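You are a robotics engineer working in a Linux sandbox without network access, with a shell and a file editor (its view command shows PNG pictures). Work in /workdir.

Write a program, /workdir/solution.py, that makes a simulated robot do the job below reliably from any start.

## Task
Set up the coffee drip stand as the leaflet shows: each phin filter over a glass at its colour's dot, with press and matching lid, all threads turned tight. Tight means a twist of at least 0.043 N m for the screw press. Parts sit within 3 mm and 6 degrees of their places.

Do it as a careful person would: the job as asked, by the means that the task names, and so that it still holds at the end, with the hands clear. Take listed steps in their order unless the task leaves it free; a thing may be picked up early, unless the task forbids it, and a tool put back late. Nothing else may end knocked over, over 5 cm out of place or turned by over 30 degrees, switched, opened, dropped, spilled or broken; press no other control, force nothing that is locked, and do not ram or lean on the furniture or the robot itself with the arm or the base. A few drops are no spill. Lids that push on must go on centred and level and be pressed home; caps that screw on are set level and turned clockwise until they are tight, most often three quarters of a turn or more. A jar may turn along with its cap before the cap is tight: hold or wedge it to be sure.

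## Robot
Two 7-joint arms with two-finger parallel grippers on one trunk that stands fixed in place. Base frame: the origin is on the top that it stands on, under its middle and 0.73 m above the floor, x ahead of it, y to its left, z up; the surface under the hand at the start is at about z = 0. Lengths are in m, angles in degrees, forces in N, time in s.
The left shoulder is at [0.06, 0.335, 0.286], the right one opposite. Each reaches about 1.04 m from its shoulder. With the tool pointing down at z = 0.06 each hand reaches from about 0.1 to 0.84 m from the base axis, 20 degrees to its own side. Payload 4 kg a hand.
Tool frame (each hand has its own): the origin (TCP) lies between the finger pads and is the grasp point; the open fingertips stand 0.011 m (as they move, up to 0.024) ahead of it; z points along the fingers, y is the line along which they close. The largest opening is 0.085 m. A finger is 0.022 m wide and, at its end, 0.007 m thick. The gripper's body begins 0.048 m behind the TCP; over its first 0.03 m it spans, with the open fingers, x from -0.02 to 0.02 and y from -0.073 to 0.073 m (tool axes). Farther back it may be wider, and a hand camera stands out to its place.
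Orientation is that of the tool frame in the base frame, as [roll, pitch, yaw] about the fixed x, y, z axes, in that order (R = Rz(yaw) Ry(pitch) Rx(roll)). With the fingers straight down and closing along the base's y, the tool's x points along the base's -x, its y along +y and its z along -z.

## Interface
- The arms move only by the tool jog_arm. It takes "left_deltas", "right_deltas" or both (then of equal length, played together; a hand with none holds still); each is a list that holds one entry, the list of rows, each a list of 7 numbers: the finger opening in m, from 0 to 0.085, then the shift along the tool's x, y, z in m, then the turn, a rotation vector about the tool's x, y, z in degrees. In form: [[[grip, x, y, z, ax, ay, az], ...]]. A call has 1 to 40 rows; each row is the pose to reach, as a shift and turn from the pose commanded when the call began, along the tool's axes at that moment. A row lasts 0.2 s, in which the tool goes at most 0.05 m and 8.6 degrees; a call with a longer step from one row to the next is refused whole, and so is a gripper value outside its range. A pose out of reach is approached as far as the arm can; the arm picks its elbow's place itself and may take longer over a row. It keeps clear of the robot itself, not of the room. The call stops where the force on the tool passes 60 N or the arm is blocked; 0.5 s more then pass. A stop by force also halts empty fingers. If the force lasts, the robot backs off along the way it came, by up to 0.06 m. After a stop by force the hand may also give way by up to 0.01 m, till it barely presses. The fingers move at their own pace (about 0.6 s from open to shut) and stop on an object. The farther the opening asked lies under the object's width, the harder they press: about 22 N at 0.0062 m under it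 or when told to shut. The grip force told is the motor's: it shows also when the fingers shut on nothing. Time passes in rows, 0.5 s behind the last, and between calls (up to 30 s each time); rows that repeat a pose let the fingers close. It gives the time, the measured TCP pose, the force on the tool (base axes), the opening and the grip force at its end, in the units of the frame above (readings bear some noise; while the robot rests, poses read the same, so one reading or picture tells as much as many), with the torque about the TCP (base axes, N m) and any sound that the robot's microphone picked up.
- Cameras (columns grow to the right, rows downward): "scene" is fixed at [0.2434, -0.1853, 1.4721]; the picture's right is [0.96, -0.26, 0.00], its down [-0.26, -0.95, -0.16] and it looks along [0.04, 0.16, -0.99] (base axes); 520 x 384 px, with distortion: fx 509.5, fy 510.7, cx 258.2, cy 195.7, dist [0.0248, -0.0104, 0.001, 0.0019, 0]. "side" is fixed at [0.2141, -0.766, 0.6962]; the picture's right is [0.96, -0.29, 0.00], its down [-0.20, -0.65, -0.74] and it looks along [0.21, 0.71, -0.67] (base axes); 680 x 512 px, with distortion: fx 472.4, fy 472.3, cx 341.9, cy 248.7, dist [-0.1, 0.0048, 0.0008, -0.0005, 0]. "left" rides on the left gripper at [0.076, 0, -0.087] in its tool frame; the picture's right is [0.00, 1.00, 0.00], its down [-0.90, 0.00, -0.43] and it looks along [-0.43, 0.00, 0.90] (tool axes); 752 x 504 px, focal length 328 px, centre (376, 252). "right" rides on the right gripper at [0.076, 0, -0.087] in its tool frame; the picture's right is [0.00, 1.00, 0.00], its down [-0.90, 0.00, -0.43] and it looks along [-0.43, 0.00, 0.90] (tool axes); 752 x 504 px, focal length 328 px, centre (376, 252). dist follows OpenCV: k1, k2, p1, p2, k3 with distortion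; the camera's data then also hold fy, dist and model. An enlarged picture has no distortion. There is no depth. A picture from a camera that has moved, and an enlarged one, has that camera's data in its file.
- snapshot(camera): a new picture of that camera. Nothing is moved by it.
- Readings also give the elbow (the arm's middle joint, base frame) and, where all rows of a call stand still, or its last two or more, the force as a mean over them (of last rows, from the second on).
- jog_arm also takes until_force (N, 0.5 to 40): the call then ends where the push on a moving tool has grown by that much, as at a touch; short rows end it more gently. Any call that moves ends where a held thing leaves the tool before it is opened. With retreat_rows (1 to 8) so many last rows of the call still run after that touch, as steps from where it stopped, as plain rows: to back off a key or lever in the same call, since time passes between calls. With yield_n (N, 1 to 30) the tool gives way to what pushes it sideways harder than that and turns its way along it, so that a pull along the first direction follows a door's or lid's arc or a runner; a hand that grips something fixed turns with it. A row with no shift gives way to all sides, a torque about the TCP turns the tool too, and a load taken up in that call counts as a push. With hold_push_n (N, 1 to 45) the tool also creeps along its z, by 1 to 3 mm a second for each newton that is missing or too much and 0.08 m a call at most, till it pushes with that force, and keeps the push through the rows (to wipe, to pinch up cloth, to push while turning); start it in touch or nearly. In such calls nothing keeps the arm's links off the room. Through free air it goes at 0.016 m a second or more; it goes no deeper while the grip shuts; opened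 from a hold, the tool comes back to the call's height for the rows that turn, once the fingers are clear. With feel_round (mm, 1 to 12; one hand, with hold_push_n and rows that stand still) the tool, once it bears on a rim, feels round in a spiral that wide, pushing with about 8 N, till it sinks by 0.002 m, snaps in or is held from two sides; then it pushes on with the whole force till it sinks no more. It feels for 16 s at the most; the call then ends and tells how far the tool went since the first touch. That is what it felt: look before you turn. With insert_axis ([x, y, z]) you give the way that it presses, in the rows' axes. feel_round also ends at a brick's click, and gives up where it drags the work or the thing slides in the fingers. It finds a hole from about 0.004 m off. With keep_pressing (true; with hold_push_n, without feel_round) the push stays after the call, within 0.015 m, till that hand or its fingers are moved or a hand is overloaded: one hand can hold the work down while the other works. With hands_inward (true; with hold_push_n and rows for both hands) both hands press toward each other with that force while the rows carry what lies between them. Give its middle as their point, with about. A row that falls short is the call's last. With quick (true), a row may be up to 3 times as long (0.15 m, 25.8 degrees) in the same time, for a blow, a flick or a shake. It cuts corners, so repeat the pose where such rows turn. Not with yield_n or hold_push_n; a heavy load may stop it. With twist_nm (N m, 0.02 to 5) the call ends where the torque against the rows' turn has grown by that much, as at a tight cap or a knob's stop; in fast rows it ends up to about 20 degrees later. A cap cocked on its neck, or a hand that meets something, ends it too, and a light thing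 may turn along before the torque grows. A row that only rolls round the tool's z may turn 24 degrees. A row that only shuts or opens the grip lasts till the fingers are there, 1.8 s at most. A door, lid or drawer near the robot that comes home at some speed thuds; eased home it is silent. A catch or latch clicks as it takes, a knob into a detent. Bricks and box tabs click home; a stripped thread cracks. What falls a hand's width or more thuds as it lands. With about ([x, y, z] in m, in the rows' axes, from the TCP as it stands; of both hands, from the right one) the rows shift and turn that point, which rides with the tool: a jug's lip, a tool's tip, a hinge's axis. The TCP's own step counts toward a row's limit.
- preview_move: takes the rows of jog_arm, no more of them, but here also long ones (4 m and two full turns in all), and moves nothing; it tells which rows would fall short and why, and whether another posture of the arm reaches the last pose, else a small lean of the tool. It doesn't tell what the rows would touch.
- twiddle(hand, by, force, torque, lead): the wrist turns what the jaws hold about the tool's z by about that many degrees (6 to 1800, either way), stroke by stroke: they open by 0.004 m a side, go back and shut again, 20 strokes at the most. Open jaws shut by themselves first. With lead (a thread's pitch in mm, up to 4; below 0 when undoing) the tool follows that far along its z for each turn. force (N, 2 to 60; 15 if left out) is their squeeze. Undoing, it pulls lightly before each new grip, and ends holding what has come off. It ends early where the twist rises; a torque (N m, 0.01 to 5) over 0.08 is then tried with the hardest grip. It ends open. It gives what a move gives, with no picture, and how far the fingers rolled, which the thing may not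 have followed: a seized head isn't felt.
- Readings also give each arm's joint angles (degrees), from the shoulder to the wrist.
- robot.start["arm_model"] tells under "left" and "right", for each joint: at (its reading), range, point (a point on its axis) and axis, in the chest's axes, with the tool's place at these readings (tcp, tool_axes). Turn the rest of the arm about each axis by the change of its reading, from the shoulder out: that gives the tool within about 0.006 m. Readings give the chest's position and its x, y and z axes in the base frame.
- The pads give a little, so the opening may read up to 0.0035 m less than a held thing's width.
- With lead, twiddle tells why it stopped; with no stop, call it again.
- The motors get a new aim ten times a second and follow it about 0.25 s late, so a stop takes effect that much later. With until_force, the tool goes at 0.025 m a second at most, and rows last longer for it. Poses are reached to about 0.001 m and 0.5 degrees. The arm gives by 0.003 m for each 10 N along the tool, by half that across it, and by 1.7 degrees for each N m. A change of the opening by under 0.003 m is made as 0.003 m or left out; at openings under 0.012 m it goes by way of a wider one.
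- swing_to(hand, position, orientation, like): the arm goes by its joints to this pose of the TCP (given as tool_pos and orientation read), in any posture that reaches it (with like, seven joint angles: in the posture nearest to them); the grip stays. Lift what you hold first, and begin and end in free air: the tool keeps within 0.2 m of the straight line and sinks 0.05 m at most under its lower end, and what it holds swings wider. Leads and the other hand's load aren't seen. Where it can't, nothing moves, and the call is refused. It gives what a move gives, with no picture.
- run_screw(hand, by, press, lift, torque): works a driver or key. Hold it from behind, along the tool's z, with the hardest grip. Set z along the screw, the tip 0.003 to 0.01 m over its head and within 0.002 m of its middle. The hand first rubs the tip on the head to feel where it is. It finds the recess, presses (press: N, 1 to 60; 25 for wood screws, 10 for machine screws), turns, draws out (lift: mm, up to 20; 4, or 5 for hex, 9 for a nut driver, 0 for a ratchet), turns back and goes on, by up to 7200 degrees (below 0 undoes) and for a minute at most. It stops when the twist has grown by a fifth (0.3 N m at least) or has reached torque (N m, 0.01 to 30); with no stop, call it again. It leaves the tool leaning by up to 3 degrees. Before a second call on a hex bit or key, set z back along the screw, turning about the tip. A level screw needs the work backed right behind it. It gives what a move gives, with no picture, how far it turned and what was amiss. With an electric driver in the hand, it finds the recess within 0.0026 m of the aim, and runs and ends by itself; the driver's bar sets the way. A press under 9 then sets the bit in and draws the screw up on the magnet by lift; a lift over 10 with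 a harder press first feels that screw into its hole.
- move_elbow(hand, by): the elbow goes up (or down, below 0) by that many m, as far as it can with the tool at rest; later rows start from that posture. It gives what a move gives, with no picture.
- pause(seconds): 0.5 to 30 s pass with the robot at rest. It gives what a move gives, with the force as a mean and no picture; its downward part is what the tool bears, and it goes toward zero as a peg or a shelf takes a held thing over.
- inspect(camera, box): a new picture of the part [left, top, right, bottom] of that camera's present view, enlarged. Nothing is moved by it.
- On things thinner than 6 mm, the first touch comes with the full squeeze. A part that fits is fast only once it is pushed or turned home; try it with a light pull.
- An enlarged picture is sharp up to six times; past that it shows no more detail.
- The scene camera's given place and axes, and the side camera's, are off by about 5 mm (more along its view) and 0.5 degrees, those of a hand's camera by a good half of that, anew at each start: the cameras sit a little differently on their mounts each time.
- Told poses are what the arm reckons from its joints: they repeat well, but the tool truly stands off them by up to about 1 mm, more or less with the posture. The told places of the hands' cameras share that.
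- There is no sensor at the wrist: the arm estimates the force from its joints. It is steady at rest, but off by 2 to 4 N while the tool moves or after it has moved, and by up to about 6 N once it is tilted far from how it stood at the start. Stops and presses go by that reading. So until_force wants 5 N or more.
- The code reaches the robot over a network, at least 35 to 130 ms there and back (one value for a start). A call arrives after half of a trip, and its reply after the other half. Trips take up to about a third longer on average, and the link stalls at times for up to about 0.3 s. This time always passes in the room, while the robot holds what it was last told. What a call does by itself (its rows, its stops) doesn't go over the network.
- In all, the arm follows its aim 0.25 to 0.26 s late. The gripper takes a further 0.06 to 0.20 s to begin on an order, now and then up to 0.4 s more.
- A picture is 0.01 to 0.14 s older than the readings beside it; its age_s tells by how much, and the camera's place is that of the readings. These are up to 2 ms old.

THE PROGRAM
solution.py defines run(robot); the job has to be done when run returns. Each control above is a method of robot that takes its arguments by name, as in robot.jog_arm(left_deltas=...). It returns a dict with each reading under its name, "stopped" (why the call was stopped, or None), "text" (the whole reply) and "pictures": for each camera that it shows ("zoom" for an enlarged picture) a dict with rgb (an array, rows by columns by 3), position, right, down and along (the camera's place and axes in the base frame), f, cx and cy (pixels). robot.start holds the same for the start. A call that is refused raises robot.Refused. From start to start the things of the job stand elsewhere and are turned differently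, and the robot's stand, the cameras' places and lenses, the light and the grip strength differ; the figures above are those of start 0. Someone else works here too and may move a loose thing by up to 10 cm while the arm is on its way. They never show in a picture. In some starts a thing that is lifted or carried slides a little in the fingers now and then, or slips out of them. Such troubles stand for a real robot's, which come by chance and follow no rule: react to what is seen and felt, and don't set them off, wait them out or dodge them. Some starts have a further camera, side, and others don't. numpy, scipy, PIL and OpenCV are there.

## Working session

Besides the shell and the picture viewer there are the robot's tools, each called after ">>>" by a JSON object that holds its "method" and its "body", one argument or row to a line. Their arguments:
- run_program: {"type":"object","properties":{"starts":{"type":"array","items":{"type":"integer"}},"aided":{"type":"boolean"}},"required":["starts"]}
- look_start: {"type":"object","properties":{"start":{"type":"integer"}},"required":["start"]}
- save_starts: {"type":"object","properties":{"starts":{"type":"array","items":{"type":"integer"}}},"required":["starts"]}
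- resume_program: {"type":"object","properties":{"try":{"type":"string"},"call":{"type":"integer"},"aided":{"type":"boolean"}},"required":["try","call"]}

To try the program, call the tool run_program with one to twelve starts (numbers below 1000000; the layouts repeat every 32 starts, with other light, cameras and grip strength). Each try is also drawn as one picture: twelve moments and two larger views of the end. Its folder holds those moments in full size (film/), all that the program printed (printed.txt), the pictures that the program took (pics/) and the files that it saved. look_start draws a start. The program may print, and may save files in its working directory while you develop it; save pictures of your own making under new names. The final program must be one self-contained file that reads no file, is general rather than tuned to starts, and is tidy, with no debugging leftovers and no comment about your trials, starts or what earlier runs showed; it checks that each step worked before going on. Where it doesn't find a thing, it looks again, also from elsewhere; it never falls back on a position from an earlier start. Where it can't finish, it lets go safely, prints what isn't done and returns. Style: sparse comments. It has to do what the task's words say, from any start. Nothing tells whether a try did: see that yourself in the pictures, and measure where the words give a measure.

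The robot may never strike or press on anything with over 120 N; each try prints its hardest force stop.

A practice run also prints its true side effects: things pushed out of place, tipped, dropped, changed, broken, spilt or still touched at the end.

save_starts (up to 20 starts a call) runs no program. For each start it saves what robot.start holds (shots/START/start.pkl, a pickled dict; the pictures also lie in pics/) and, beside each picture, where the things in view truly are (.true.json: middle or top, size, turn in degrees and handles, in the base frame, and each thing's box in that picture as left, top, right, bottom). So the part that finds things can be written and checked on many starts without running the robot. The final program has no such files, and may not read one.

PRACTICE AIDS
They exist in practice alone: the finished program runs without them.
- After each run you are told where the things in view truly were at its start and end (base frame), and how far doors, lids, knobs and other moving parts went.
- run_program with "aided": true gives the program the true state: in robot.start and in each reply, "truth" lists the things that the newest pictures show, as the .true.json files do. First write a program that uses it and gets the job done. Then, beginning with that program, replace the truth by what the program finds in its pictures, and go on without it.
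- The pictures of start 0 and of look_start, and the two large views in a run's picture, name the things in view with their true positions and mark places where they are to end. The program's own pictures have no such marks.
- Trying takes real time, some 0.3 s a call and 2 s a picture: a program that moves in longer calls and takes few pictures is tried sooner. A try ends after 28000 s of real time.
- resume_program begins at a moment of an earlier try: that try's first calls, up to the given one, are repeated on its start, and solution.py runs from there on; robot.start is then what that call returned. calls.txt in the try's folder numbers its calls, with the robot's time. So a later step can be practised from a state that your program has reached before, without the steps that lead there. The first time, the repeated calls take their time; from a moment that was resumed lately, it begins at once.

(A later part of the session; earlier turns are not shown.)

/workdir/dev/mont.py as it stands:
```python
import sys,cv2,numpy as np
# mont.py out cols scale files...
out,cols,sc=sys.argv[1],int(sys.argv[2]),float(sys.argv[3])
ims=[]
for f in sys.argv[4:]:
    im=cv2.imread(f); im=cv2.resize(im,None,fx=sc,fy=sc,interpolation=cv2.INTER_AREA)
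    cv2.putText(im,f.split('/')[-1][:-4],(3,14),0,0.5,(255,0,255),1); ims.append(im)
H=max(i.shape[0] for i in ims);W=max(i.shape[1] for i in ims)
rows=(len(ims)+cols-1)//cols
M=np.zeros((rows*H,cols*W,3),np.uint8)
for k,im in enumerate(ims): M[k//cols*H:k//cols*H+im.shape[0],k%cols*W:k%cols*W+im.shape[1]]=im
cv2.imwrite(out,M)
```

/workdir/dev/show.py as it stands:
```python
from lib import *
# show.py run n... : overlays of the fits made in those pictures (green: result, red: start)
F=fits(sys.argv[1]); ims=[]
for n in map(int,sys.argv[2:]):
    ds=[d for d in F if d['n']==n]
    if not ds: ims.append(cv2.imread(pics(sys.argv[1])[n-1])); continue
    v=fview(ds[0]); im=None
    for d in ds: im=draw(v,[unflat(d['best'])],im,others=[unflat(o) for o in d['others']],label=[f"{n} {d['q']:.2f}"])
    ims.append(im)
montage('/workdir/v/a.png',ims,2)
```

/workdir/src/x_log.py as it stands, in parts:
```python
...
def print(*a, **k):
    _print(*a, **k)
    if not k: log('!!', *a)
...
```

>>> {"method": "run_program", "body": {
  "starts": [34,35,36,37,38,39,40,41,43,44,45,46]
}}

```text
start 34: the program ran to its end; ended at 499 s after 359 calls; force stops 0; side effects: none; picture: runs/018_start34/film.png
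truly, at the start (base frame, m): drip stand middle [0.272, 0.073, 0.059], turned -166.0 degrees; filter shelf middle [0.284, -0.368, 0.021], turned -169.0 degrees; drip glass middle [0.204, -0.161, 0.042], turned -90.0 degrees; gold phin middle [0.3, 0.344, 0.037], turned -90.0 degrees; gold phin lid middle [0.407, 0.474, 0.025], turned -90.0 degrees; drip glass middle [0.304, -0.161, 0.042], turned -90.0 degrees; red phin middle [0.428, 0.367, 0.037], turned 42.0 degrees; red phin lid middle [0.193, 0.474, 0.025], turned -90.0 degrees; drip glass middle [0.404, -0.161, 0.042], turned -90.0 degrees; blue phin middle [0.193, 0.344, 0.037], turned -90.0 degrees; blue phin lid middle [0.3, 0.474, 0.025], turned -90.0 degrees; screw press middle [0.204, -0.248, 0.032], turned -90.0 degrees; screw press middle [0.304, -0.248, 0.032], turned -90.0 degrees; screw press middle [0.404, -0.248, 0.032], turned -90.0 degrees; table chilli sauce bottle flip cap middle [0.38, 0.749, 0.177], turned to -0.0 degrees (shut 0.0, open 150.0); table chilli sauce bottle middle [0.38, 0.75, 0.091], turned 20.0 degrees
truly, at the end (base frame, m): drip stand middle [0.272, 0.073, 0.059], turned -166.0 degrees; filter shelf middle [0.273, 0.074, 0.104], turned -166.0 degrees; drip glass middle [0.194, 0.054, 0.049], turned -91.0 degrees; gold phin middle [0.351, 0.094, 0.131], turned -136.0 degrees; gold phin lid middle [0.351, 0.093, 0.177], turned -151.0 degrees; drip glass middle [0.272, 0.073, 0.049], turned -60.0 degrees; red phin middle [0.272, 0.074, 0.131], turned 12.0 degrees; red phin lid middle [0.273, 0.073, 0.177], turned 164.0 degrees; drip glass middle [0.349, 0.093, 0.049], turned -76.0 degrees; blue phin middle [0.196, 0.054, 0.131], turned -105.0 degrees; blue phin lid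 middle [0.196, 0.053, 0.177], turned 180.0 degrees; screw press middle [0.272, 0.074, 0.155], turned -40.0 degrees; screw press middle [0.351, 0.094, 0.155], turned -45.0 degrees; screw press middle [0.196, 0.054, 0.155], turned -30.0 degrees; table chilli sauce bottle flip cap middle [0.38, 0.749, 0.177], turned to -0.0 degrees (shut 0.0, open 150.0); phin tray middle [0.3, 0.429, 0.007], turned -90.0 degrees
truly, parts that move: table chilli sauce bottle flip cap turns from 0 (shut) to 150 (open) degrees: -0 at the start, -0 to -0 on the way, -0 at the end
Trouble with the press at the red dot: the press is not between the fingers.
Trouble with the lid at the red dot: the grasp on the red lid missed.
The drip stand is set up.

start 35: the program ran to its end; ended at 475 s after 330 calls; force stops 0; side effects: none; picture: runs/018_start35/film.png
truly, at the start (base frame, m): drip stand middle [0.237, 0.096, 0.059], turned -169.0 degrees; filter shelf middle [0.335, -0.42, 0.021], turned 7.0 degrees; drip glass middle [0.237, -0.205, 0.042], turned -89.0 degrees; gold phin middle [0.378, 0.291, 0.037], turned -94.0 degrees; gold phin lid middle [0.493, 0.414, 0.025], turned -94.0 degrees; drip glass middle [0.337, -0.203, 0.042], turned -89.0 degrees; red phin middle [0.484, 0.284, 0.037], turned -94.0 degrees; red phin lid middle [0.279, 0.428, 0.025], turned -94.0 degrees; drip glass middle [0.437, -0.202, 0.042], turned -89.0 degrees; blue phin middle [0.271, 0.298, 0.037], turned -94.0 degrees; blue phin lid middle [0.386, 0.421, 0.025], turned -94.0 degrees; screw press middle [0.238, -0.292, 0.032], turned -89.0 degrees; screw press middle [0.338, -0.29, 0.032], turned -89.0 degrees; screw press middle [0.438, -0.289, 0.032], turned -89.0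 degrees; phin tray middle [0.383, 0.376, 0.007], turned -94.0 degrees; table chilli sauce bottle flip cap middle [0.43, 0.699, 0.177], turned to -0.0 degrees (shut 0.0, open 150.0)
truly, at the end (base frame, m): drip stand middle [0.237, 0.096, 0.059], turned -169.0 degrees; filter shelf middle [0.238, 0.096, 0.104], turned 11.0 degrees; drip glass middle [0.237, 0.096, 0.049], turned -78.0 degrees; gold phin middle [0.315, 0.111, 0.131], turned -129.0 degrees; gold phin lid middle [0.316, 0.111, 0.177], turned -141.0 degrees; drip glass middle [0.158, 0.081, 0.049], turned -73.0 degrees; red phin middle [0.238, 0.096, 0.131], turned -128.0 degrees; red phin lid middle [0.239, 0.095, 0.177], turned -173.0 degrees; drip glass middle [0.316, 0.11, 0.049], turned -63.0 degrees; blue phin middle [0.16, 0.081, 0.131], turned -113.0 degrees; blue phin lid middle [0.16, 0.08, 0.177], turned -172.0 degrees; screw press middle [0.238, 0.096, 0.155], turned -34.0 degrees; screw press middle [0.315, 0.111, 0.155], turned -50.0 degrees; screw press middle [0.16, 0.081, 0.155], turned -15.0 degrees; table chilli sauce bottle flip cap middle [0.43, 0.699, 0.177], turned to -0.0 degrees (shut 0.0, open 150.0); table chilli sauce bottle middle [0.43, 0.7, 0.091], turned 20.0 degrees
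truly, parts that move: table chilli sauce bottle flip cap turns from 0 (shut) to 150 (open) degrees: -0 at the start, -0 to -0 on the way, -0 at the end
The drip stand is set up.

start 36: the program ran to its end; ended at 414 s after 277 calls; force stops 0; side effects: none; picture: runs/018_start36/film.png
truly, at the start (base frame, m): drip stand middle [0.286, 0.088, 0.059], turned 38.0 degrees; filter shelf middle [0.296, -0.338, 0.021], turned 3.0 degrees; drip glass middle [0.187, -0.166, 0.042], turned -87.0 degrees; gold phin middle [0.321, 0.336, 0.037], turned -89.0 degrees; gold phin lid middle [0.426, 0.468, 0.025], turned -89.0 degrees; drip glass middle [0.287, -0.161, 0.042], turned -87.0 degrees; red phin middle [0.428, 0.338, 0.037], turned -89.0 degrees; red phin lid middle [0.212, 0.463, 0.025], turned -89.0 degrees; drip glass middle [0.387, -0.155, 0.042], turned -87.0 degrees; blue phin middle [0.214, 0.333, 0.037], turned -89.0 degrees; blue phin lid middle [0.319, 0.466, 0.025], turned -89.0 degrees; screw press middle [0.192, -0.253, 0.032], turned -87.0 degrees; screw press middle [0.292, -0.248, 0.032], turned -87.0 degrees; screw press middle [0.392, -0.242, 0.032], turned -87.0 degrees; table chilli sauce bottle flip cap middle [0.38, 0.75, 0.177], turned to -0.0 degrees (shut 0.0, open 150.0); phin tray middle [0.32, 0.421, 0.007], turned -89.0 degrees
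truly, at the end (base frame, m): drip stand middle [0.286, 0.088, 0.059], turned 38.0 degrees; filter shelf middle [0.299, -0.336, 0.021], turned 3.0 degrees; drip glass middle [0.286, 0.088, 0.049], turned -76.0 degrees; gold phin middle [0.321, 0.336, 0.037], turned -89.0 degrees; gold phin lid middle [0.426, 0.468, 0.025], turned -89.0 degrees; drip glass middle [0.348, 0.137, 0.049], turned -79.0 degrees; red phin middle [0.428, 0.338, 0.037], turned -89.0 degrees; red phin lid middle [0.212, 0.463, 0.025], turned -89.0 degrees; drip glass middle [0.222, 0.038, 0.049], turned -49.0 degrees; blue phin middle [0.214, 0.333, 0.037], turned -89.0 degrees; blue phin lid middle [0.319, 0.466, 0.025], turned -89.0 degrees; screw press middle [0.192, -0.253, 0.032], turned -87.0 degrees; screw press middle [0.292, -0.248, 0.032], turned -87.0 degrees; screw press middle [0.392, -0.242, 0.032], turned -87.0 degrees; table chilli sauce bottle flip cap middle [0.38, 0.75, 0.177], turned to -0.0 degrees (shut 0.0, open 150.0); phin tray middle [0.32, 0.421, 0.007], turned -89.0 degrees
truly, parts that move: table chilli sauce bottle flip cap turns from 0 (shut) to 150 (open) degrees: -0 at the start, -0 to -0 on the way, -0 at the end
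Trouble with the shelf: the shelf does not go into its place.
Trouble with the shelf: the shelf does not go into its place.
Trouble with the shelf: the shelf does not go into its place.
Trouble with the shelf: the shelf does not go into its place.
Not done: shelf, phin at the gold dot, phin at the red dot, phin at the blue dot, press at the gold dot, press at the red dot, press at the blue dot, lid at the gold dot, lid at the red dot, lid at the blue dot.

start 37: the program ran to its end; ended at 480 s after 324 calls; force stops 0; side effects: none; picture: runs/018_start37/film.png
truly, at the start (base frame, m): drip stand middle [0.288, 0.077, 0.059], turned -25.0 degrees; filter shelf middle [0.308, -0.393, 0.019], turned 11.0 degrees; drip glass middle [0.205, -0.155, 0.042], turned -90.0 degrees; gold phin middle [0.334, 0.322, 0.037], turned -81.0 degrees; gold phin lid middle [0.419, 0.468, 0.025], turned -81.0 degrees; drip glass middle [0.305, -0.155, 0.042], turned -90.0 degrees; red phin middle [0.453, 0.31, 0.037], turned -161.0 degrees; red phin lid middle [0.208, 0.433, 0.025], turned -81.0 degrees; drip glass middle [0.405, -0.155, 0.042], turned -90.0 degrees; blue phin middle [0.229, 0.305, 0.037], turned -81.0 degrees; blue phin lid middle [0.313, 0.45, 0.025], turned -81.0 degrees; screw press middle [0.205, -0.242, 0.032], turned -90.0 degrees; screw press middle [0.305, -0.242, 0.032], turned -90.0 degrees; screw press middle [0.405, -0.242, 0.032], turned -90.0 degrees; table chilli sauce bottle flip cap middle [0.38, 0.75, 0.177], turned to -0.0 degrees (shut 0.0, open 150.0); drip stand leaflet middle [0.646, -0.128, 0.133], turned -96.0 degrees
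truly, at the end (base frame, m): drip stand middle [0.288, 0.077, 0.059], turned -25.0 degrees; filter shelf middle [0.289, 0.077, 0.104], turned -24.0 degrees; drip glass middle [0.287, 0.076, 0.049], turned -115.0 degrees; gold phin middle [0.216, 0.109, 0.131], turned -135.0 degrees; gold phin lid middle [0.216, 0.109, 0.177], turned -150.0 degrees; drip glass middle [0.36, 0.043, 0.049], turned -114.0 degrees; red phin middle [0.288, 0.077, 0.131], turned 145.0 degrees; red phin lid middle [0.288, 0.076, 0.177], turned -164.0 degrees; drip glass middle [0.216, 0.11, 0.049], turned 6.0 degrees; blue phin middle [0.362, 0.043, 0.131], turned -104.0 degrees; blue phin lid middle [0.363, 0.042, 0.177], turned -150.0 degrees; screw press middle [0.216, 0.109, 0.155], turned -54.0 degrees; screw press middle [0.288, 0.077, 0.155], turned -39.0 degrees; screw press middle [0.362, 0.043, 0.155], turned -55.0 degrees; table chilli sauce bottle flip cap middle [0.38, 0.75, 0.177], turned to -0.0 degrees (shut 0.0, open 150.0); phin tray middle [0.321, 0.406, 0.007], turned -81.0 degrees
truly, parts that move: table chilli sauce bottle flip cap turns from 0 (shut) to 150 (open) degrees: -0 at the start, -0 to -0 on the way, -0 at the end
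The drip stand is set up.

start 38: the program ran to its end; ended at 305 s after 172 calls; force stops 0; side effects: none; picture: runs/018_start38/film.png
truly, at the start (base frame, m): drip stand middle [0.325, 0.145, 0.059], turned -167.0 degrees; filter shelf middle [0.318, -0.435, 0.02], turned -159.0 degrees; drip glass middle [0.254, -0.201, 0.042], turned -91.0 degrees; gold phin middle [0.355, 0.304, 0.037], turned -90.0 degrees; gold phin lid middle [0.462, 0.434, 0.025], turned -90.0 degrees; drip glass middle [0.354, -0.202, 0.042], turned -91.0 degrees; red phin middle [0.494, 0.296, 0.037], turned 25.0 degrees; red phin lid middle [0.248, 0.434, 0.025], turned -90.0 degrees; drip glass middle [0.454, -0.204, 0.042], turned -91.0 degrees; blue phin middle [0.248, 0.304, 0.037], turned -90.0 degrees; blue phin lid middle [0.355, 0.434, 0.025], turned -90.0 degrees; screw press middle [0.253, -0.288, 0.032], turned -91.0 degrees; screw press middle [0.353, -0.289, 0.032], turned -91.0 degrees; screw press middle [0.453, -0.291, 0.032], turned -91.0 degrees; table chilli sauce bottle flip cap middle [0.43, 0.699, 0.177], turned to -0.0 degrees (shut 0.0, open 150.0); table chilli sauce bottle middle [0.43, 0.7, 0.091], turned 20.0 degrees
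truly, at the end (base frame, m): drip stand middle [0.325, 0.145, 0.059], turned -167.0 degrees; filter shelf middle [0.321, -0.429, 0.02], turned -159.0 degrees; drip glass middle [0.324, 0.144, 0.049], turned -87.0 degrees; gold phin middle [0.355, 0.304, 0.037], turned -90.0 degrees; gold phin lid middle [0.462, 0.434, 0.025], turned -90.0 degrees; drip glass middle [0.247, 0.127, 0.049], turned -79.0 degrees; red phin middle [0.494, 0.296, 0.037], turned 25.0 degrees; red phin lid middle [0.248, 0.434, 0.025], turned -90.0 degrees; drip glass middle [0.403, 0.162, 0.049], turned -63.0 degrees; blue phin middle [0.248, 0.304, 0.037], turned -90.0 degrees; blue phin lid middle [0.355, 0.434, 0.025], turned -90.0 degrees; screw press middle [0.253, -0.288, 0.032], turned -91.0 degrees; screw press middle [0.353, -0.289, 0.032], turned -91.0 degrees; screw press middle [0.453, -0.291, 0.032], turned -91.0 degrees; table chilli sauce bottle flip cap middle [0.43, 0.699, 0.177], turned to -0.0 degrees (shut 0.0, open 150.0); table chilli sauce bottle middle [0.43, 0.7, 0.091], turned 20.0 degrees
truly, parts that move: table chilli sauce bottle flip cap turns from 0 (shut) to 150 (open) degrees: -0 at the start, -0 to -0 on the way, -0 at the end
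Trouble with the shelf: the stand is not where it was.
Trouble with the shelf: the stand is not where it was.
Trouble with the shelf: the stand is not where it was.
Trouble with the shelf: the stand is not where it was.
Not done: shelf, phin at the gold dot, phin at the red dot, phin at the blue dot, press at the gold dot, press at the red dot, press at the blue dot, lid at the gold dot, lid at the red dot, lid at the blue dot.

start 39: the program ran to its end; ended at 461 s after 327 calls; force stops 0; side effects: none; picture: runs/018_start39/film.png
truly, at the start (base frame, m): drip stand middle [0.267, 0.065, 0.059], turned 122.0 degrees; filter shelf middle [0.371, -0.374, 0.021], turned 172.0 degrees; drip glass middle [0.255, -0.205, 0.042], turned -90.0 degrees; gold phin middle [0.355, 0.304, 0.037], turned -90.0 degrees; gold phin lid middle [0.462, 0.434, 0.025], turned -90.0 degrees; drip glass middle [0.355, -0.205, 0.042], turned -90.0 degrees; red phin middle [0.494, 0.268, 0.037], turned 17.0 degrees; red phin lid middle [0.248, 0.434, 0.025], turned -90.0 degrees; drip glass middle [0.455, -0.205, 0.042], turned -90.0 degrees; blue phin middle [0.248, 0.304, 0.037], turned -90.0 degrees; blue phin lid middle [0.355, 0.434, 0.025], turned -90.0 degrees; screw press middle [0.255, -0.292, 0.032], turned -90.0 degrees; screw press middle [0.355, -0.292, 0.032], turned -90.0 degrees; screw press middle [0.455, -0.292, 0.032], turned -90.0 degrees; table chilli sauce bottle flip cap middle [0.43, 0.699, 0.177], turned to -0.0 degrees (shut 0.0, open 150.0); phin tray middle [0.355, 0.389, 0.007], turned -90.0 degrees
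truly, at the end (base frame, m): drip stand middle [0.267, 0.065, 0.059], turned 122.0 degrees; filter shelf middle [0.268, 0.065, 0.104], turned -58.0 degrees; drip glass middle [0.224, 0.132, 0.049], turned -13.0 degrees; gold phin middle [0.311, -0.002, 0.131], turned -148.0 degrees; gold phin lid middle [0.312, -0.003, 0.177], turned -163.0 degrees; drip glass middle [0.267, 0.065, 0.049], turned -43.0 degrees; red phin middle [0.269, 0.065, 0.131], turned -26.0 degrees; red phin lid middle [0.269, 0.064, 0.177], turned -178.0 degrees; drip glass middle [0.311, -0.002, 0.049], turned -13.0 degrees; blue phin middle [0.226, 0.132, 0.131], turned -133.0 degrees; blue phin lid middle [0.226, 0.132, 0.177], turned -162.0 degrees; screw press middle [0.226, 0.132, 0.155], turned -28.0 degrees; screw press middle [0.311, -0.002, 0.155], turned -42.0 degrees; screw press middle [0.269, 0.065, 0.155], turned -28.0 degrees; table chilli sauce bottle flip cap middle [0.43, 0.699, 0.177], turned to -0.0 degrees (shut 0.0, open 150.0); table chilli sauce bottle middle [0.43, 0.7, 0.091], turned 20.0 degrees
truly, parts that move: table chilli sauce bottle flip cap turns from 0 (shut) to 150 (open) degrees: -0 at the start, -0 to -0 on the way, -0 at the end
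The drip stand is set up.

start 40: the program ran to its end; ended at 769 s after 466 calls; force stops 0; side effects: none; picture: runs/018_start40/film.png
truly, at the start (base frame, m): drip stand middle [0.268, 0.098, 0.059], turned -105.0 degrees; filter shelf middle [0.296, -0.336, 0.021], turned 1.0 degrees; drip glass middle [0.195, -0.16, 0.042], turned -89.0 degrees; gold phin middle [0.305, 0.354, 0.037], turned -90.0 degrees; gold phin lid middle [0.412, 0.484, 0.025], turned -90.0 degrees; drip glass middle [0.295, -0.159, 0.042], turned -89.0 degrees; red phin middle [0.442, 0.25, 0.031], turned 71.0 degrees; red phin lid middle [0.198, 0.484, 0.025], turned -90.0 degrees; drip glass middle [0.395, -0.157, 0.042], turned -89.0 degrees; blue phin middle [0.198, 0.354, 0.037], turned -90.0 degrees; blue phin lid middle [0.305, 0.484, 0.025], turned -90.0 degrees; screw press middle [0.195, -0.247, 0.032], turned -89.0 degrees; screw press middle [0.295, -0.245, 0.032], turned -89.0 degrees; screw press middle [0.395, -0.244, 0.032], turned -89.0 degrees; table chilli sauce bottle flip cap middle [0.38, 0.749, 0.177], turned to -0.0 degrees (shut 0.0, open 150.0); table chilli sauce bottle middle [0.38, 0.75, 0.091], turned 20.0 degrees
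truly, at the end (base frame, m): drip stand middle [0.268, 0.098, 0.059], turned -105.0 degrees; filter shelf middle [0.269, 0.098, 0.104], turned 75.0 degrees; drip glass middle [0.248, 0.02, 0.049], turned -90.0 degrees; gold phin middle [0.291, 0.176, 0.131], turned -120.0 degrees; gold phin lid middle [0.298, 0.173, 0.178], turned -133.0 degrees; drip glass middle [0.268, 0.097, 0.049], turned -75.0 degrees; red phin middle [0.269, 0.098, 0.131], turned 26.0 degrees; red phin lid middle [0.198, 0.484, 0.025], turned -90.0 degrees; drip glass middle [0.289, 0.176, 0.049], turned -61.0 degrees; blue phin middle [0.247, 0.021, 0.131], turned -164.0 degrees; blue phin lid middle [0.305, 0.484, 0.025], turned -90.0 degrees; screw press middle [0.291, 0.176, 0.155], turned -89.0 degrees; screw press middle [0.247, 0.021, 0.155], turned -45.0 degrees; screw press middle [0.269, 0.098, 0.155], turned -45.0 degrees; table chilli sauce bottle flip cap middle [0.38, 0.749, 0.177], turned to -0.0 degrees (shut 0.0, open 150.0); phin tray middle [0.305, 0.439, 0.007], turned -90.0 degrees
truly, parts that move: table chilli sauce bottle flip cap turns from 0 (shut) to 150 (open) degrees: -0 at the start, -0 to -0 on the way, -0 at the end
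Trouble with the lid at the gold dot: the gold lid slipped out of the fingers.
While recovering: the gold lid slipped out of the fingers.
Trouble with the lid at the gold dot: no lid at the gold dot was found.
Trouble with the lid at the gold dot: no lid at the gold dot was found.
Trouble with the lid at the gold dot: no lid at the gold dot was found.
Not done: lid at the gold dot, lid at the red dot, lid at the blue dot.

start 41: the program ran to its end; ended at 484 s after 338 calls; force stops 0; side effects: none; picture: runs/018_start41/film.png
truly, at the start (base frame, m): drip stand middle [0.363, 0.064, 0.059], turned 170.0 degrees; filter shelf middle [0.297, -0.411, 0.021], turned 177.0 degrees; drip glass middle [0.216, -0.226, 0.042], turned -86.0 degrees; gold phin middle [0.355, 0.304, 0.037], turned -90.0 degrees; gold phin lid middle [0.462, 0.434, 0.025], turned -90.0 degrees; drip glass middle [0.316, -0.219, 0.042], turned -86.0 degrees; red phin middle [0.491, 0.31, 0.037], turned 176.0 degrees; red phin lid middle [0.248, 0.434, 0.025], turned -90.0 degrees; drip glass middle [0.416, -0.212, 0.042], turned -86.0 degrees; blue phin middle [0.248, 0.304, 0.037], turned -90.0 degrees; blue phin lid middle [0.355, 0.434, 0.025], turned -90.0 degrees; screw press middle [0.223, -0.313, 0.032], turned -86.0 degrees; screw press middle [0.322, -0.306, 0.032], turned -86.0 degrees; screw press middle [0.422, -0.299, 0.032], turned -86.0 degrees; phin tray middle [0.355, 0.389, 0.007], turned -90.0 degrees; yellow t-shirt middle [0.664, 0.201, 0.034], its own corners (two of the hem, then the upper outer ends) [[0.733, 0.201, 0.002], [0.676, 0.202, 0.001], [0.636, 0.295, 0.001], [0.723, 0.12, 0.005]], the middle of its top edge [0.572, 0.207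, 0.002], 21% lying open
truly, at the end (base frame, m): drip stand middle [0.362, 0.064, 0.059], turned 170.0 degrees; filter shelf middle [0.362, 0.064, 0.104], turned 169.0 degrees; drip glass middle [0.283, 0.078, 0.049], turned -96.0 degrees; gold phin middle [0.441, 0.049, 0.131], turned -131.0 degrees; gold phin lid middle [0.441, 0.049, 0.177], turned -131.0 degrees; drip glass middle [0.362, 0.063, 0.049], turned -81.0 degrees; red phin middle [0.363, 0.064, 0.131], turned 135.0 degrees; red phin lid middle [0.364, 0.064, 0.177], turned -161.0 degrees; drip glass middle [0.441, 0.049, 0.049], turned -81.0 degrees; blue phin middle [0.284, 0.078, 0.131], turned -116.0 degrees; blue phin lid middle [0.285, 0.078, 0.177], turned -160.0 degrees; screw press middle [0.441, 0.049, 0.155], turned -36.0 degrees; screw press middle [0.284, 0.078, 0.155], turned -21.0 degrees; screw press middle [0.363, 0.064, 0.155], turned -36.0 degrees; table chilli sauce bottle middle [0.43, 0.7, 0.091], turned 20.0 degrees; phin tray middle [0.355, 0.389, 0.007], turned -90.0 degrees
The drip stand is set up.

start 43: the program ran to its end; ended at 468 s after 324 calls; force stops 0; side effects: none; picture: runs/018_start43/film.png
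truly, at the start (base frame, m): drip stand middle [0.312, 0.068, 0.059], turned -13.0 degrees; filter shelf middle [0.352, -0.395, 0.019], turned 41.0 degrees; drip glass middle [0.205, -0.155, 0.042], turned -90.0 degrees; gold phin middle [0.305, 0.354, 0.037], turned -90.0 degrees; gold phin lid middle [0.412, 0.484, 0.025], turned -90.0 degrees; drip glass middle [0.305, -0.155, 0.042], turned -90.0 degrees; red phin middle [0.44, 0.366, 0.037], turned -127.0 degrees; red phin lid middle [0.198, 0.484, 0.025], turned -90.0 degrees; drip glass middle [0.405, -0.155, 0.042], turned -90.0 degrees; blue phin middle [0.198, 0.354, 0.037], turned -90.0 degrees; blue phin lid middle [0.305, 0.484, 0.025], turned -90.0 degrees; screw press middle [0.205, -0.242, 0.032], turned -90.0 degrees; screw press middle [0.305, -0.242, 0.032], turned -90.0 degrees; screw press middle [0.405, -0.242, 0.032], turned -90.0 degrees; table chilli sauce bottle flip cap middle [0.38, 0.749, 0.177], turned to -0.0 degrees (shut 0.0, open 150.0); table chilli sauce bottle middle [0.38, 0.75, 0.091], turned 20.0 degrees
truly, at the end (base frame, m): drip stand middle [0.312, 0.068, 0.059], turned -13.0 degrees; filter shelf middle [0.313, 0.067, 0.104], turned -13.0 degrees; drip glass middle [0.312, 0.067, 0.049], turned -104.0 degrees; gold phin middle [0.235, 0.086, 0.131], turned -148.0 degrees; gold phin lid middle [0.235, 0.086, 0.177], turned -178.0 degrees; drip glass middle [0.389, 0.05, 0.049], turned -104.0 degrees; red phin middle [0.313, 0.067, 0.131], turned -171.0 degrees; red phin lid middle [0.313, 0.066, 0.177], turned -178.0 degrees; drip glass middle [0.234, 0.086, 0.049], turned -104.0 degrees; blue phin middle [0.391, 0.049, 0.131], turned -148.0 degrees; blue phin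 lid middle [0.391, 0.048, 0.177], turned -149.0 degrees; screw press middle [0.235, 0.086, 0.155], turned -59.0 degrees; screw press middle [0.313, 0.067, 0.155], turned -44.0 degrees; screw press middle [0.391, 0.049, 0.155], turned -59.0 degrees; table chilli sauce bottle flip cap middle [0.38, 0.749, 0.177], turned to -0.0 degrees (shut 0.0, open 150.0); phin tray middle [0.305, 0.439, 0.007], turned -90.0 degrees
truly, parts that move: table chilli sauce bottle flip cap turns from 0 (shut) to 150 (open) degrees: -0 at the start, -0 to -0 on the way, -0 at the end
The drip stand is set up.

start 44: the program ran to its end; ended at 238 s after 125 calls; force stops 0; side effects: none; picture: runs/018_start44/film.png
truly, at the start (base frame, m): drip stand middle [0.335, 0.064, 0.059], turned 172.0 degrees; filter shelf middle [0.346, -0.405, 0.021], turned 177.0 degrees; drip glass middle [0.26, -0.194, 0.042], turned -92.0 degrees; gold phin middle [0.371, 0.281, 0.037], turned -94.0 degrees; gold phin lid middle [0.486, 0.404, 0.025], turned -94.0 degrees; drip glass middle [0.36, -0.198, 0.042], turned -92.0 degrees; red phin middle [0.477, 0.274, 0.037], turned -94.0 degrees; red phin lid middle [0.273, 0.418, 0.025], turned -94.0 degrees; drip glass middle [0.46, -0.202, 0.042], turned -92.0 degrees; blue phin middle [0.264, 0.289, 0.037], turned -94.0 degrees; blue phin lid middle [0.379, 0.411, 0.025], turned -94.0 degrees; screw press middle [0.256, -0.281, 0.032], turned -92.0 degrees; screw press middle [0.356, -0.285, 0.032], turned -92.0 degrees; screw press middle [0.456, -0.289, 0.032], turned -92.0 degrees; table chilli sauce bottle flip cap middle [0.43, 0.699, 0.177], turned to -0.0 degrees (shut 0.0, open 150.0); table chilli sauce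 bottle middle [0.43, 0.7, 0.091], turned 20.0 degrees
truly, at the end (base frame, m): drip stand middle [0.335, 0.064, 0.059], turned 172.0 degrees; filter shelf middle [0.346, -0.405, 0.021], turned 177.0 degrees; drip glass middle [0.26, -0.194, 0.042], turned -92.0 degrees; gold phin middle [0.371, 0.281, 0.037], turned -94.0 degrees; gold phin lid middle [0.486, 0.404, 0.025], turned -94.0 degrees; drip glass middle [0.36, -0.198, 0.042], turned -92.0 degrees; red phin middle [0.477, 0.274, 0.037], turned -94.0 degrees; red phin lid middle [0.273, 0.418, 0.025], turned -94.0 degrees; drip glass middle [0.46, -0.202, 0.042], turned -92.0 degrees; blue phin middle [0.264, 0.289, 0.037], turned -94.0 degrees; blue phin lid middle [0.379, 0.411, 0.025], turned -94.0 degrees; screw press middle [0.256, -0.281, 0.032], turned -92.0 degrees; screw press middle [0.356, -0.285, 0.032], turned -92.0 degrees; screw press middle [0.456, -0.289, 0.032], turned -92.0 degrees; table chilli sauce bottle flip cap middle [0.43, 0.699, 0.177], turned to -0.0 degrees (shut 0.0, open 150.0); table chilli sauce bottle middle [0.43, 0.7, 0.091], turned 20.0 degrees
truly, parts that move: table chilli sauce bottle flip cap turns from 0 (shut) to 150 (open) degrees: -0 at the start, -0 to -0 on the way, -0 at the end
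Trouble with the stand: the stand was not found.
Trouble with the stand: the stand was not found.
Trouble with the stand: the stand was not found.
Trouble with the stand: the stand was not found.
Not done: everything.

start 45: the program ran to its end; ended at 469 s after 328 calls; force stops 0; side effects: none; picture: runs/018_start45/film.png
truly, at the start (base frame, m): drip stand middle [0.347, 0.093, 0.059], turned -30.0 degrees; filter shelf middle [0.349, -0.344, 0.021], turned 2.0 degrees; drip glass middle [0.244, -0.169, 0.042], turned -88.0 degrees; gold phin middle [0.366, 0.329, 0.037], turned -95.0 degrees; gold phin lid middle [0.484, 0.448, 0.025], turned -95.0 degrees; drip glass middle [0.344, -0.166, 0.042], turned -88.0 degrees; red phin middle [0.503, 0.3, 0.037], turned 32.0 degrees; red phin lid middle [0.271, 0.468, 0.025], turned -95.0 degrees; drip glass middle [0.444, -0.163, 0.042], turned -88.0 degrees; blue phin middle [0.259, 0.339, 0.037], turned -95.0 degrees; blue phin lid middle [0.378, 0.458, 0.025], turned -95.0 degrees; screw press middle [0.246, -0.256, 0.032], turned -88.0 degrees; screw press middle [0.346, -0.253, 0.032], turned -88.0 degrees; screw press middle [0.446, -0.25, 0.032], turned -88.0 degrees; phin tray middle [0.374, 0.414, 0.007], turned -95.0 degrees; drip stand leaflet middle [0.657, -0.168, 0.133], turned -91.0 degrees
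truly, at the end (base frame, m): drip stand middle [0.347, 0.093, 0.059], turned -30.0 degrees; filter shelf middle [0.347, 0.093, 0.104], turned -30.0 degrees; drip glass middle [0.416, 0.053, 0.049], turned -133.0 degrees; gold phin middle [0.278, 0.133, 0.131], turned -141.0 degrees; gold phin lid middle [0.278, 0.132, 0.177], turned -155.0 degrees; drip glass middle [0.346, 0.093, 0.049], turned -104.0 degrees; red phin middle [0.347, 0.093, 0.131], turned -13.0 degrees; red phin lid middle [0.347, 0.092, 0.177], turned -170.0 degrees; drip glass middle [0.278, 0.132, 0.049], turned 2.0 degrees; blue phin middle [0.416, 0.053, 0.131], turned -140.0 degrees; blue phin lid middle [0.416, 0.053, 0.177], turned -140.0 degrees; screw press middle [0.347, 0.093, 0.155], turned -58.0 degrees; screw press middle [0.278, 0.133, 0.155], turned -44.0 degrees; screw press middle [0.416, 0.053, 0.155], turned -60.0 degrees; phin tray middle [0.374, 0.414, 0.007], turned -95.0 degrees; table chilli sauce bottle middle [0.43, 0.75, 0.091], turned 20.0 degrees
truly, parts that move: table chilli sauce bottle flip cap turns from 0 (shut) to 150 (open) degrees: -0 at the start, -0 to -0 on the way, -0 at the end
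The drip stand is set up.

start 46: the program ran to its end; ended at 487 s after 335 calls; force stops 0; side effects: none; picture: runs/018_start46/film.png
truly, at the start (base frame, m): drip stand middle [0.288, 0.112, 0.059], turned -133.0 degrees; filter shelf middle [0.288, -0.359, 0.021], turned 17.0 degrees; drip glass middle [0.194, -0.154, 0.042], turned -88.0 degrees; gold phin middle [0.305, 0.354, 0.037], turned -90.0 degrees; gold phin lid middle [0.412, 0.484, 0.025], turned -90.0 degrees; drip glass middle [0.294, -0.15, 0.042], turned -88.0 degrees; red phin middle [0.444, 0.339, 0.037], turned -177.0 degrees; red phin lid middle [0.198, 0.484, 0.025], turned -90.0 degrees; drip glass middle [0.394, -0.147, 0.042], turned -88.0 degrees; blue phin middle [0.198, 0.354, 0.037], turned -90.0 degrees; blue phin lid middle [0.305, 0.484, 0.025], turned -90.0 degrees; screw press middle [0.196, -0.24, 0.032], turned -88.0 degrees; screw press middle [0.296, -0.237, 0.032], turned -88.0 degrees; screw press middle [0.396, -0.234, 0.032], turned -88.0 degrees; table chilli sauce bottle flip cap middle [0.38, 0.749, 0.177], turned to -0.0 degrees (shut 0.0, open 150.0); table chilli sauce bottle middle [0.38, 0.75, 0.091], turned 20.0 degrees
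truly, at the end (base frame, m): drip stand middle [0.288, 0.112, 0.059], turned -133.0 degrees; filter shelf middle [0.289, 0.112, 0.104], turned 47.0 degrees; drip glass middle [0.234, 0.053, 0.049], turned -86.0 degrees; gold phin middle [0.344, 0.171, 0.131], turned -118.0 degrees; gold phin lid middle [0.345, 0.171, 0.177], turned -133.0 degrees; drip glass middle [0.289, 0.111, 0.049], turned -71.0 degrees; red phin middle [0.289, 0.112, 0.131], turned 95.0 degrees; red phin lid middle [0.289, 0.111, 0.177], turned -177.0 degrees; drip glass middle [0.343, 0.171, 0.049], turned -56.0 degrees; blue phin middle [0.235, 0.053, 0.131], turned 168.0 degrees; blue phin lid middle [0.236, 0.053, 0.177], turned -178.0 degrees; screw press middle [0.289, 0.112, 0.155], turned -56.0 degrees; screw press middle [0.344, 0.171, 0.155], turned -56.0 degrees; screw press middle [0.235, 0.053, 0.155], turned -41.0 degrees; table chilli sauce bottle flip cap middle [0.38, 0.749, 0.177], turned to -0.0 degrees (shut 0.0, open 150.0); phin tray middle [0.305, 0.439, 0.007], turned -90.0 degrees
truly, parts that move: table chilli sauce bottle flip cap turns from 0 (shut) to 150 (open) degrees: -0 at the start, -0 to -0 on the way, -0 at the end
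The drip stand is set up.
```

```bash
cd /workdir; echo 36; grep calib runs/018_start36/log.txt; sed -n '/= shelf/,/Trouble/p' runs/018_start36/log.txt | cut -c1-130 | head -18; echo 38;  sed -n '/= shelf/,/Trouble/p' runs/018_start38/log.txt | cut -c1-130 | head -8; echo 40; sed -n '/= lid at the gold/,/= lid at the gold/p' runs/018_start40/log.txt | cut -c1-230 | head -14; echo 34; grep -B4 -A3 Trouble runs/018_start34/log.txt | cut -c1-200; grep -c . runs/018_start44/log.txt; head -3 runs/018_start44/log.txt; echo; grep -h "refit.* -\?[0-9][0-9]\.[0-9]*\] \[\|refit.*[ -][4-9]\.[0-9]* *\] \[" runs/018*/log.txt | cut -c1-100
```

```text
36
52 calibrate left 0.8470339 [-2.39 -1.39  5.26] [-0.05 -0.09 -0.02] [285.9   87.4   -0.69]
88 calibrate right 0.76576024 [1.84 0.18 7.07] [ 0.08 -0.11 -0.18] [286.43  87.13  -0.68]
184 ===== shelf
184 plan shelf ['0.9 right 8', '1.6 right 15']
188   refit 34 shelf 0.91 [ 0.2  -1.32 -0.76] [-1.78 -0.48 -0.01]
194   refit 35 shelf 0.91 [ 0.04  0.1  -0.2 ] [-0.15  0.15  0.04]
196   shut 0.0559 [ 0.18 -0.15 -0.  ] [  7.1  30.8  12.  137.3 -14.6  21.1  20.7]
201   refit 36 shelf 0.92 [ 2.36 -0.34  0.29] [-0.18 -0.07  0.  ]
201   refit 36 stand 0.69 [ 0.97  0.68 -0.02] [-0.   -0.01 -0.24]
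206   refit 37 shelf 0.92 [1.37 0.11 0.32] [ 0.06 -0.07  0.03]
206   refit 37 stand 0.33 [ 0.06 -0.54  0.01] [0.   0.   0.06]
212   down True [-0.24  0.03 18.92] [-0.4  1.1  1.2] [ 61.7  38.5   3.   84.8  -4.6  65.2 -19.4]
213   refit 38 shelf 0.94 [-0.24  0.1  -0.58] [ 0.24 -0.32 -0.01]
213   refit 38 stand 0.27 [-0.11 -0.53  0.01] [0.   0.   0.05]
219   down True [ 0.2   0.64 18.85] [0.6 2.  1.7] [ 61.6  38.7   2.8  84.2  -4.5  65.8 -19.5]
220   refit 39 shelf 0.93 [0.09 0.2  0.41] [ 0.25 -0.32 -0.04]
220   refit 39 stand 0.32 [ 0.52 -0.28  0.  ] [0.   0.   0.06]
226   down True [-0.22  0.65 19.29] [0.3 2.7 1.4] [ 60.9  39.    2.3  83.8  -4.8  66.4 -19. ]
227 !! Trouble with the shelf: the shelf does not go into its place.
242 ===== shelf
38
182 ===== shelf
182 plan shelf ['0.3 right 0', '1.1 right 8']
186   refit 32 shelf 0.88 [-0.   -0.38 -0.15] [-0.79 -0.2   0.09]
189   refit 33 shelf 0.89 [ 0.23 -0.25  0.36] [-0.05  0.18  0.02]
191   shut 0.0561 [-0.49  0.69  0.61] [ -8.7  31.9  21.3 137.3 -44.8  18.8  91. ]
195   refit 34 shelf 0.90 [ 0.03 -0.68  0.31] [ 0.33  0.68 -0.02]
195   refit 34 stand 0.47 [-0.3   0.86  0.01] [-0.    0.   -0.02]
195 !! Trouble with the shelf: the stand is not where it was.
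40
385 ===== lid at the gold dot
385 plan gold lid ['1.6 left 0', '2.1 left 8']
392   refit 68 gold lid 0.96 [ 0.02 -0.2   0.95] [-0.83  0.16  0.  ]
396   refit 69 gold lid 0.91 [ 0.1  -0.15  0.35] [-0.06 -0.13 -0.  ]
397   shut 0.0137 [1.46 0.01 1.69] [-26.   33.1  -3.3 117.5   3.8  29.1   4.6]
401   refit 70 gold lid 0.75 [ 0.5  -0.92 -6.52] [-0.38 -0.6   0.01]
401   refit 70 gold phin 0.91 [1.78 0.38 0.  ] [-0.  0.  0.]
402 STOP stopped in row 3 (left hand): the held thing left the tool; the commanded pose is now the measured one 0.0 [0.29 0.17 0.27] None
402 !! Trouble with the lid at the gold dot: the gold lid slipped out of the fingers.
403 !! While recovering: the gold lid slipped out of the fingers.
404 ===== lid at the gold dot
530 ===== lid at the gold dot
541 survey left 0.34 0.31 ['blue lid 0.99 [305 482   2] 1', 'red lid 0.75 [198 483   3] 2']
553 survey right 0.34 -0.31 ['blue lid 0.99 [305 482   2] 1', 'red lid 0.75 [198 483   3] 2']
34
316 ===== press at the red dot
316 plan press ['10.6 left 30', '3.0 right 15']
320   refit 57 press 0.66 [0.9  0.39 0.26] [ 0.02 -0.05 -0.  ]
324   refit 58 press 0.15 [ 0.71 -0.67 -0.22] [-0.21 -0.01 -0.  ]
324 !! Trouble with the press at the red dot: the press is not between the fingers.
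328 ===== press at the red dot
333 survey right 0.26 -0.24778203687681793 ['gold lid 0.96 [406 474  12] 1', 'blue lid 0.88 [299 474  11] 0', 'red lid 0.81 [191 474  10] 0', 'press 0.77 [ 276 -315   10] 1', 'press 0.75 [ 404 -247   
333 plan press ['1.9 right 8', '11.0 left 30']
--
422 plan red lid ['2.5 left 15', '3.2 left 22']
427   refit 76 red lid 0.94 [2.16 0.6  2.76] [0.33 0.19 0.  ]
432   refit 77 red lid 0.96 [-0.32 -0.41  0.11] [-0.    0.03  0.  ]
433   shut 0.0 [0.56 0.29 1.44] [-43.5  25.3   4.6 136.5  -2.5  32.5   5. ]
433 !! Trouble with the lid at the red dot: the grasp on the red lid missed.
437 ===== lid at the red dot
442 survey left 0.26 0.47 ['blue lid 1.00 [299 474  11] 0', 'red lid 0.91 [191 474  10] 1']
442 plan red lid ['2.5 left 15', '3.2 left 22']
32
23 stand []
34 stand []
45 stand []

159   refit 29 glass 0.85 [  0.74  -1.15 -25.72] [-1.58 -1.    0.  ]
221   refit 38 gold phin 0.84 [1.09 0.26 4.01] [ 0.26 -0.97  0.  ]
366   refit 54 shelf 0.95 [ 1.49 -1.01 -6.07] [-0.23  0.09  0.02]
401   refit 70 gold lid 0.75 [ 0.5  -0.92 -6.52] [-0.38 -0.6   0.01]
371   refit 66 press 0.84 [ 1.15  1.39 -4.07] [ 0.16 -0.08  0.  ]
```

```bash
cd /workdir; for i in 34 35 36 37 38 39 40 41 43 45 46; do echo "$i $(grep calib runs/018_start$i/log.txt | cut -d' ' -f3- | tr '\n' ' ')"; grep -m1 'survey right' runs/018_start$i/log.txt | python3 -c "
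import sys,re
s=sys.stdin.read(); print('    z:',' '.join(f'{m[0][:2]}{m[1]}' for m in re.findall(r'(phin|lid|glass|press|shelf) [\d.]+ \[ *-?\d+ +-?\d+ +(-?\d+)\]',s)))"; done; python3 dev/show.py 018_start36 36 37; cp v/a.png v/b.png; python3 dev/show.py 018_start38 34; python3 dev/mont.py v/c.png 2 1 $(ls runs/018_start44/pics/0[0-9][0-9]_left.png | sed -n 2,3p); python3 - <<'E'
import cv2,numpy as np
a,b,c=[cv2.imread(f'/workdir/v/{n}.png') for n in 'abc']
cv2.imwrite('/workdir/v/a.png',np.vstack([b,c,a]))
E
```

```text
34 left 0.8825102 [ 0.87  0.57 -1.21] [ 0.19 -0.01 -0.2 ] [271.75  73.33   8.07] right 0.9146001 [ 3.88  2.91 -7.54] [-0.11  0.48 -0.19] [272.26  73.95   8.02] 
    z: ph12 ph13 ph13 li12 li11 li10 sh21 gl12 gl13 gl12 pr10 pr8 pr11
35 left 0.8762112 [-1.5   1.25  1.94] [ 0.19 -0.31  0.48] [237.23  94.82  -3.34] right 0.89626664 [-1.37 -2.58  3.34] [ 0.08 -0.15 -0.26] [237.4   96.28  -3.36] 
    z: ph-1 ph0 ph0 li0 li0 li0 sh9 gl1 gl2 gl2 pr2 pr1 pr0
36 left 0.8470339 [-2.39 -1.39  5.26] [-0.05 -0.09 -0.02] [285.9   87.4   -0.69] right 0.76576024 [1.84 0.18 7.07] [ 0.08 -0.11 -0.18] [286.43  87.13  -0.68] 
    z: ph4 ph4 ph3 li3 li3 li4 sh14 gl4 gl5 gl6 pr2 pr2 pr3
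37 left 0.79555726 [-2.1   2.52  1.04] [ 0.12 -0.1  -0.11] [288.22  76.82   1.1 ] right 0.841051 [-0.66 -0.64 -2.93] [ 0.04 -0.05  0.08] [289.76  76.81   1.11] 
    z: ph4 ph4 ph4 li5 li4 li4 sh13 gl6 gl7 gl7 pr3 pr4 pr6
38 left 0.8062483 [-0.71  2.01  3.37] [0.2  0.04 0.14] [325.15 145.84  -2.08] right 0.7481348 [1.46 2.18 4.04] [-0.09  0.35 -0.04] [326.06 145.89  -2.07] 
    z: ph1 ph1 ph2 li1 li2 li0 sh10 gl3 gl4 gl2 pr2 pr3 pr3
39 left 0.872603 [-0.03  0.6   0.51] [ 0.14  0.3  -0.33] [267.35  64.99   1.78] right 0.8549073 [ 1.82  2.95 -4.69] [0.35 0.29 0.68] [268.23  64.13   1.75] 
    z: ph5 ph4 ph5 li5 li4 li4 sh15 gl7 gl5 gl7 pr7 pr6 pr5
40 left 0.7824832 [ 0.4  -0.42  0.48] [-0.16  0.13 -0.05] [268.09  97.58  -1.42] right 0.83843505 [-0.63 -1.15  1.7 ] [ 0.15 -0.35 -0.31] [267.19  96.89  -1.46] 
    z: ph2 ph3 ph-3 li2 li1 li2 sh11 gl3 gl4 gl5 pr1 pr3 pr2
41 left 0.8168236 [0.1  2.01 2.46] [ 0.3  -0.17  0.07] [362.57  64.77   5.84] right 0.82764626 [-1.73  2.97 -9.41] [-0.12  0.21  0.03] [363.54  63.46   5.82] 
    z: ph8 ph7 ph8 li8 li8 li7 sh19 gl10 gl10 gl11 pr6 pr10 pr8
43 left 0.81484425 [-0.44 -0.16 -0.44] [-0.04 -0.23  0.28] [312.76  68.52   0.45] right 0.9003259 [-1.22  1.91  1.64] [0.31 0.01 0.28] [312.68  66.32   0.44] 
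    z: ph5 ph5 li5 li4 li4 gl-3 sh13 gl5 gl7 gl7 pr4 pr3 pr5
45 left 0.8581612 [ 1.11 -0.2   4.28] [-0.02  0.06  0.16] [346.72  94.33   1.56] right 0.7949704 [-1.97 -1.28 -1.26] [-0.18  0.38 -0.3 ] [346.17  92.14   1.55] 
    z: ph5 ph5 ph4 li4 li5 li4 sh15 gl6 gl7 gl9 pr6 pr5 pr7
46 left 0.87951845 [-0.09  1.96  1.49] [-0.11  0.39 -0.07] [287.89 111.45   4.21] right 0.8384327 [ 0.91  2.59 -0.49] [ 0.33 -0.07 -0.07] [288.67 112.54   4.15] 
    z: ph8 ph9 ph7 li8 li7 li7 sh17 gl8 gl10 gl7 pr5 pr4 pr7
```

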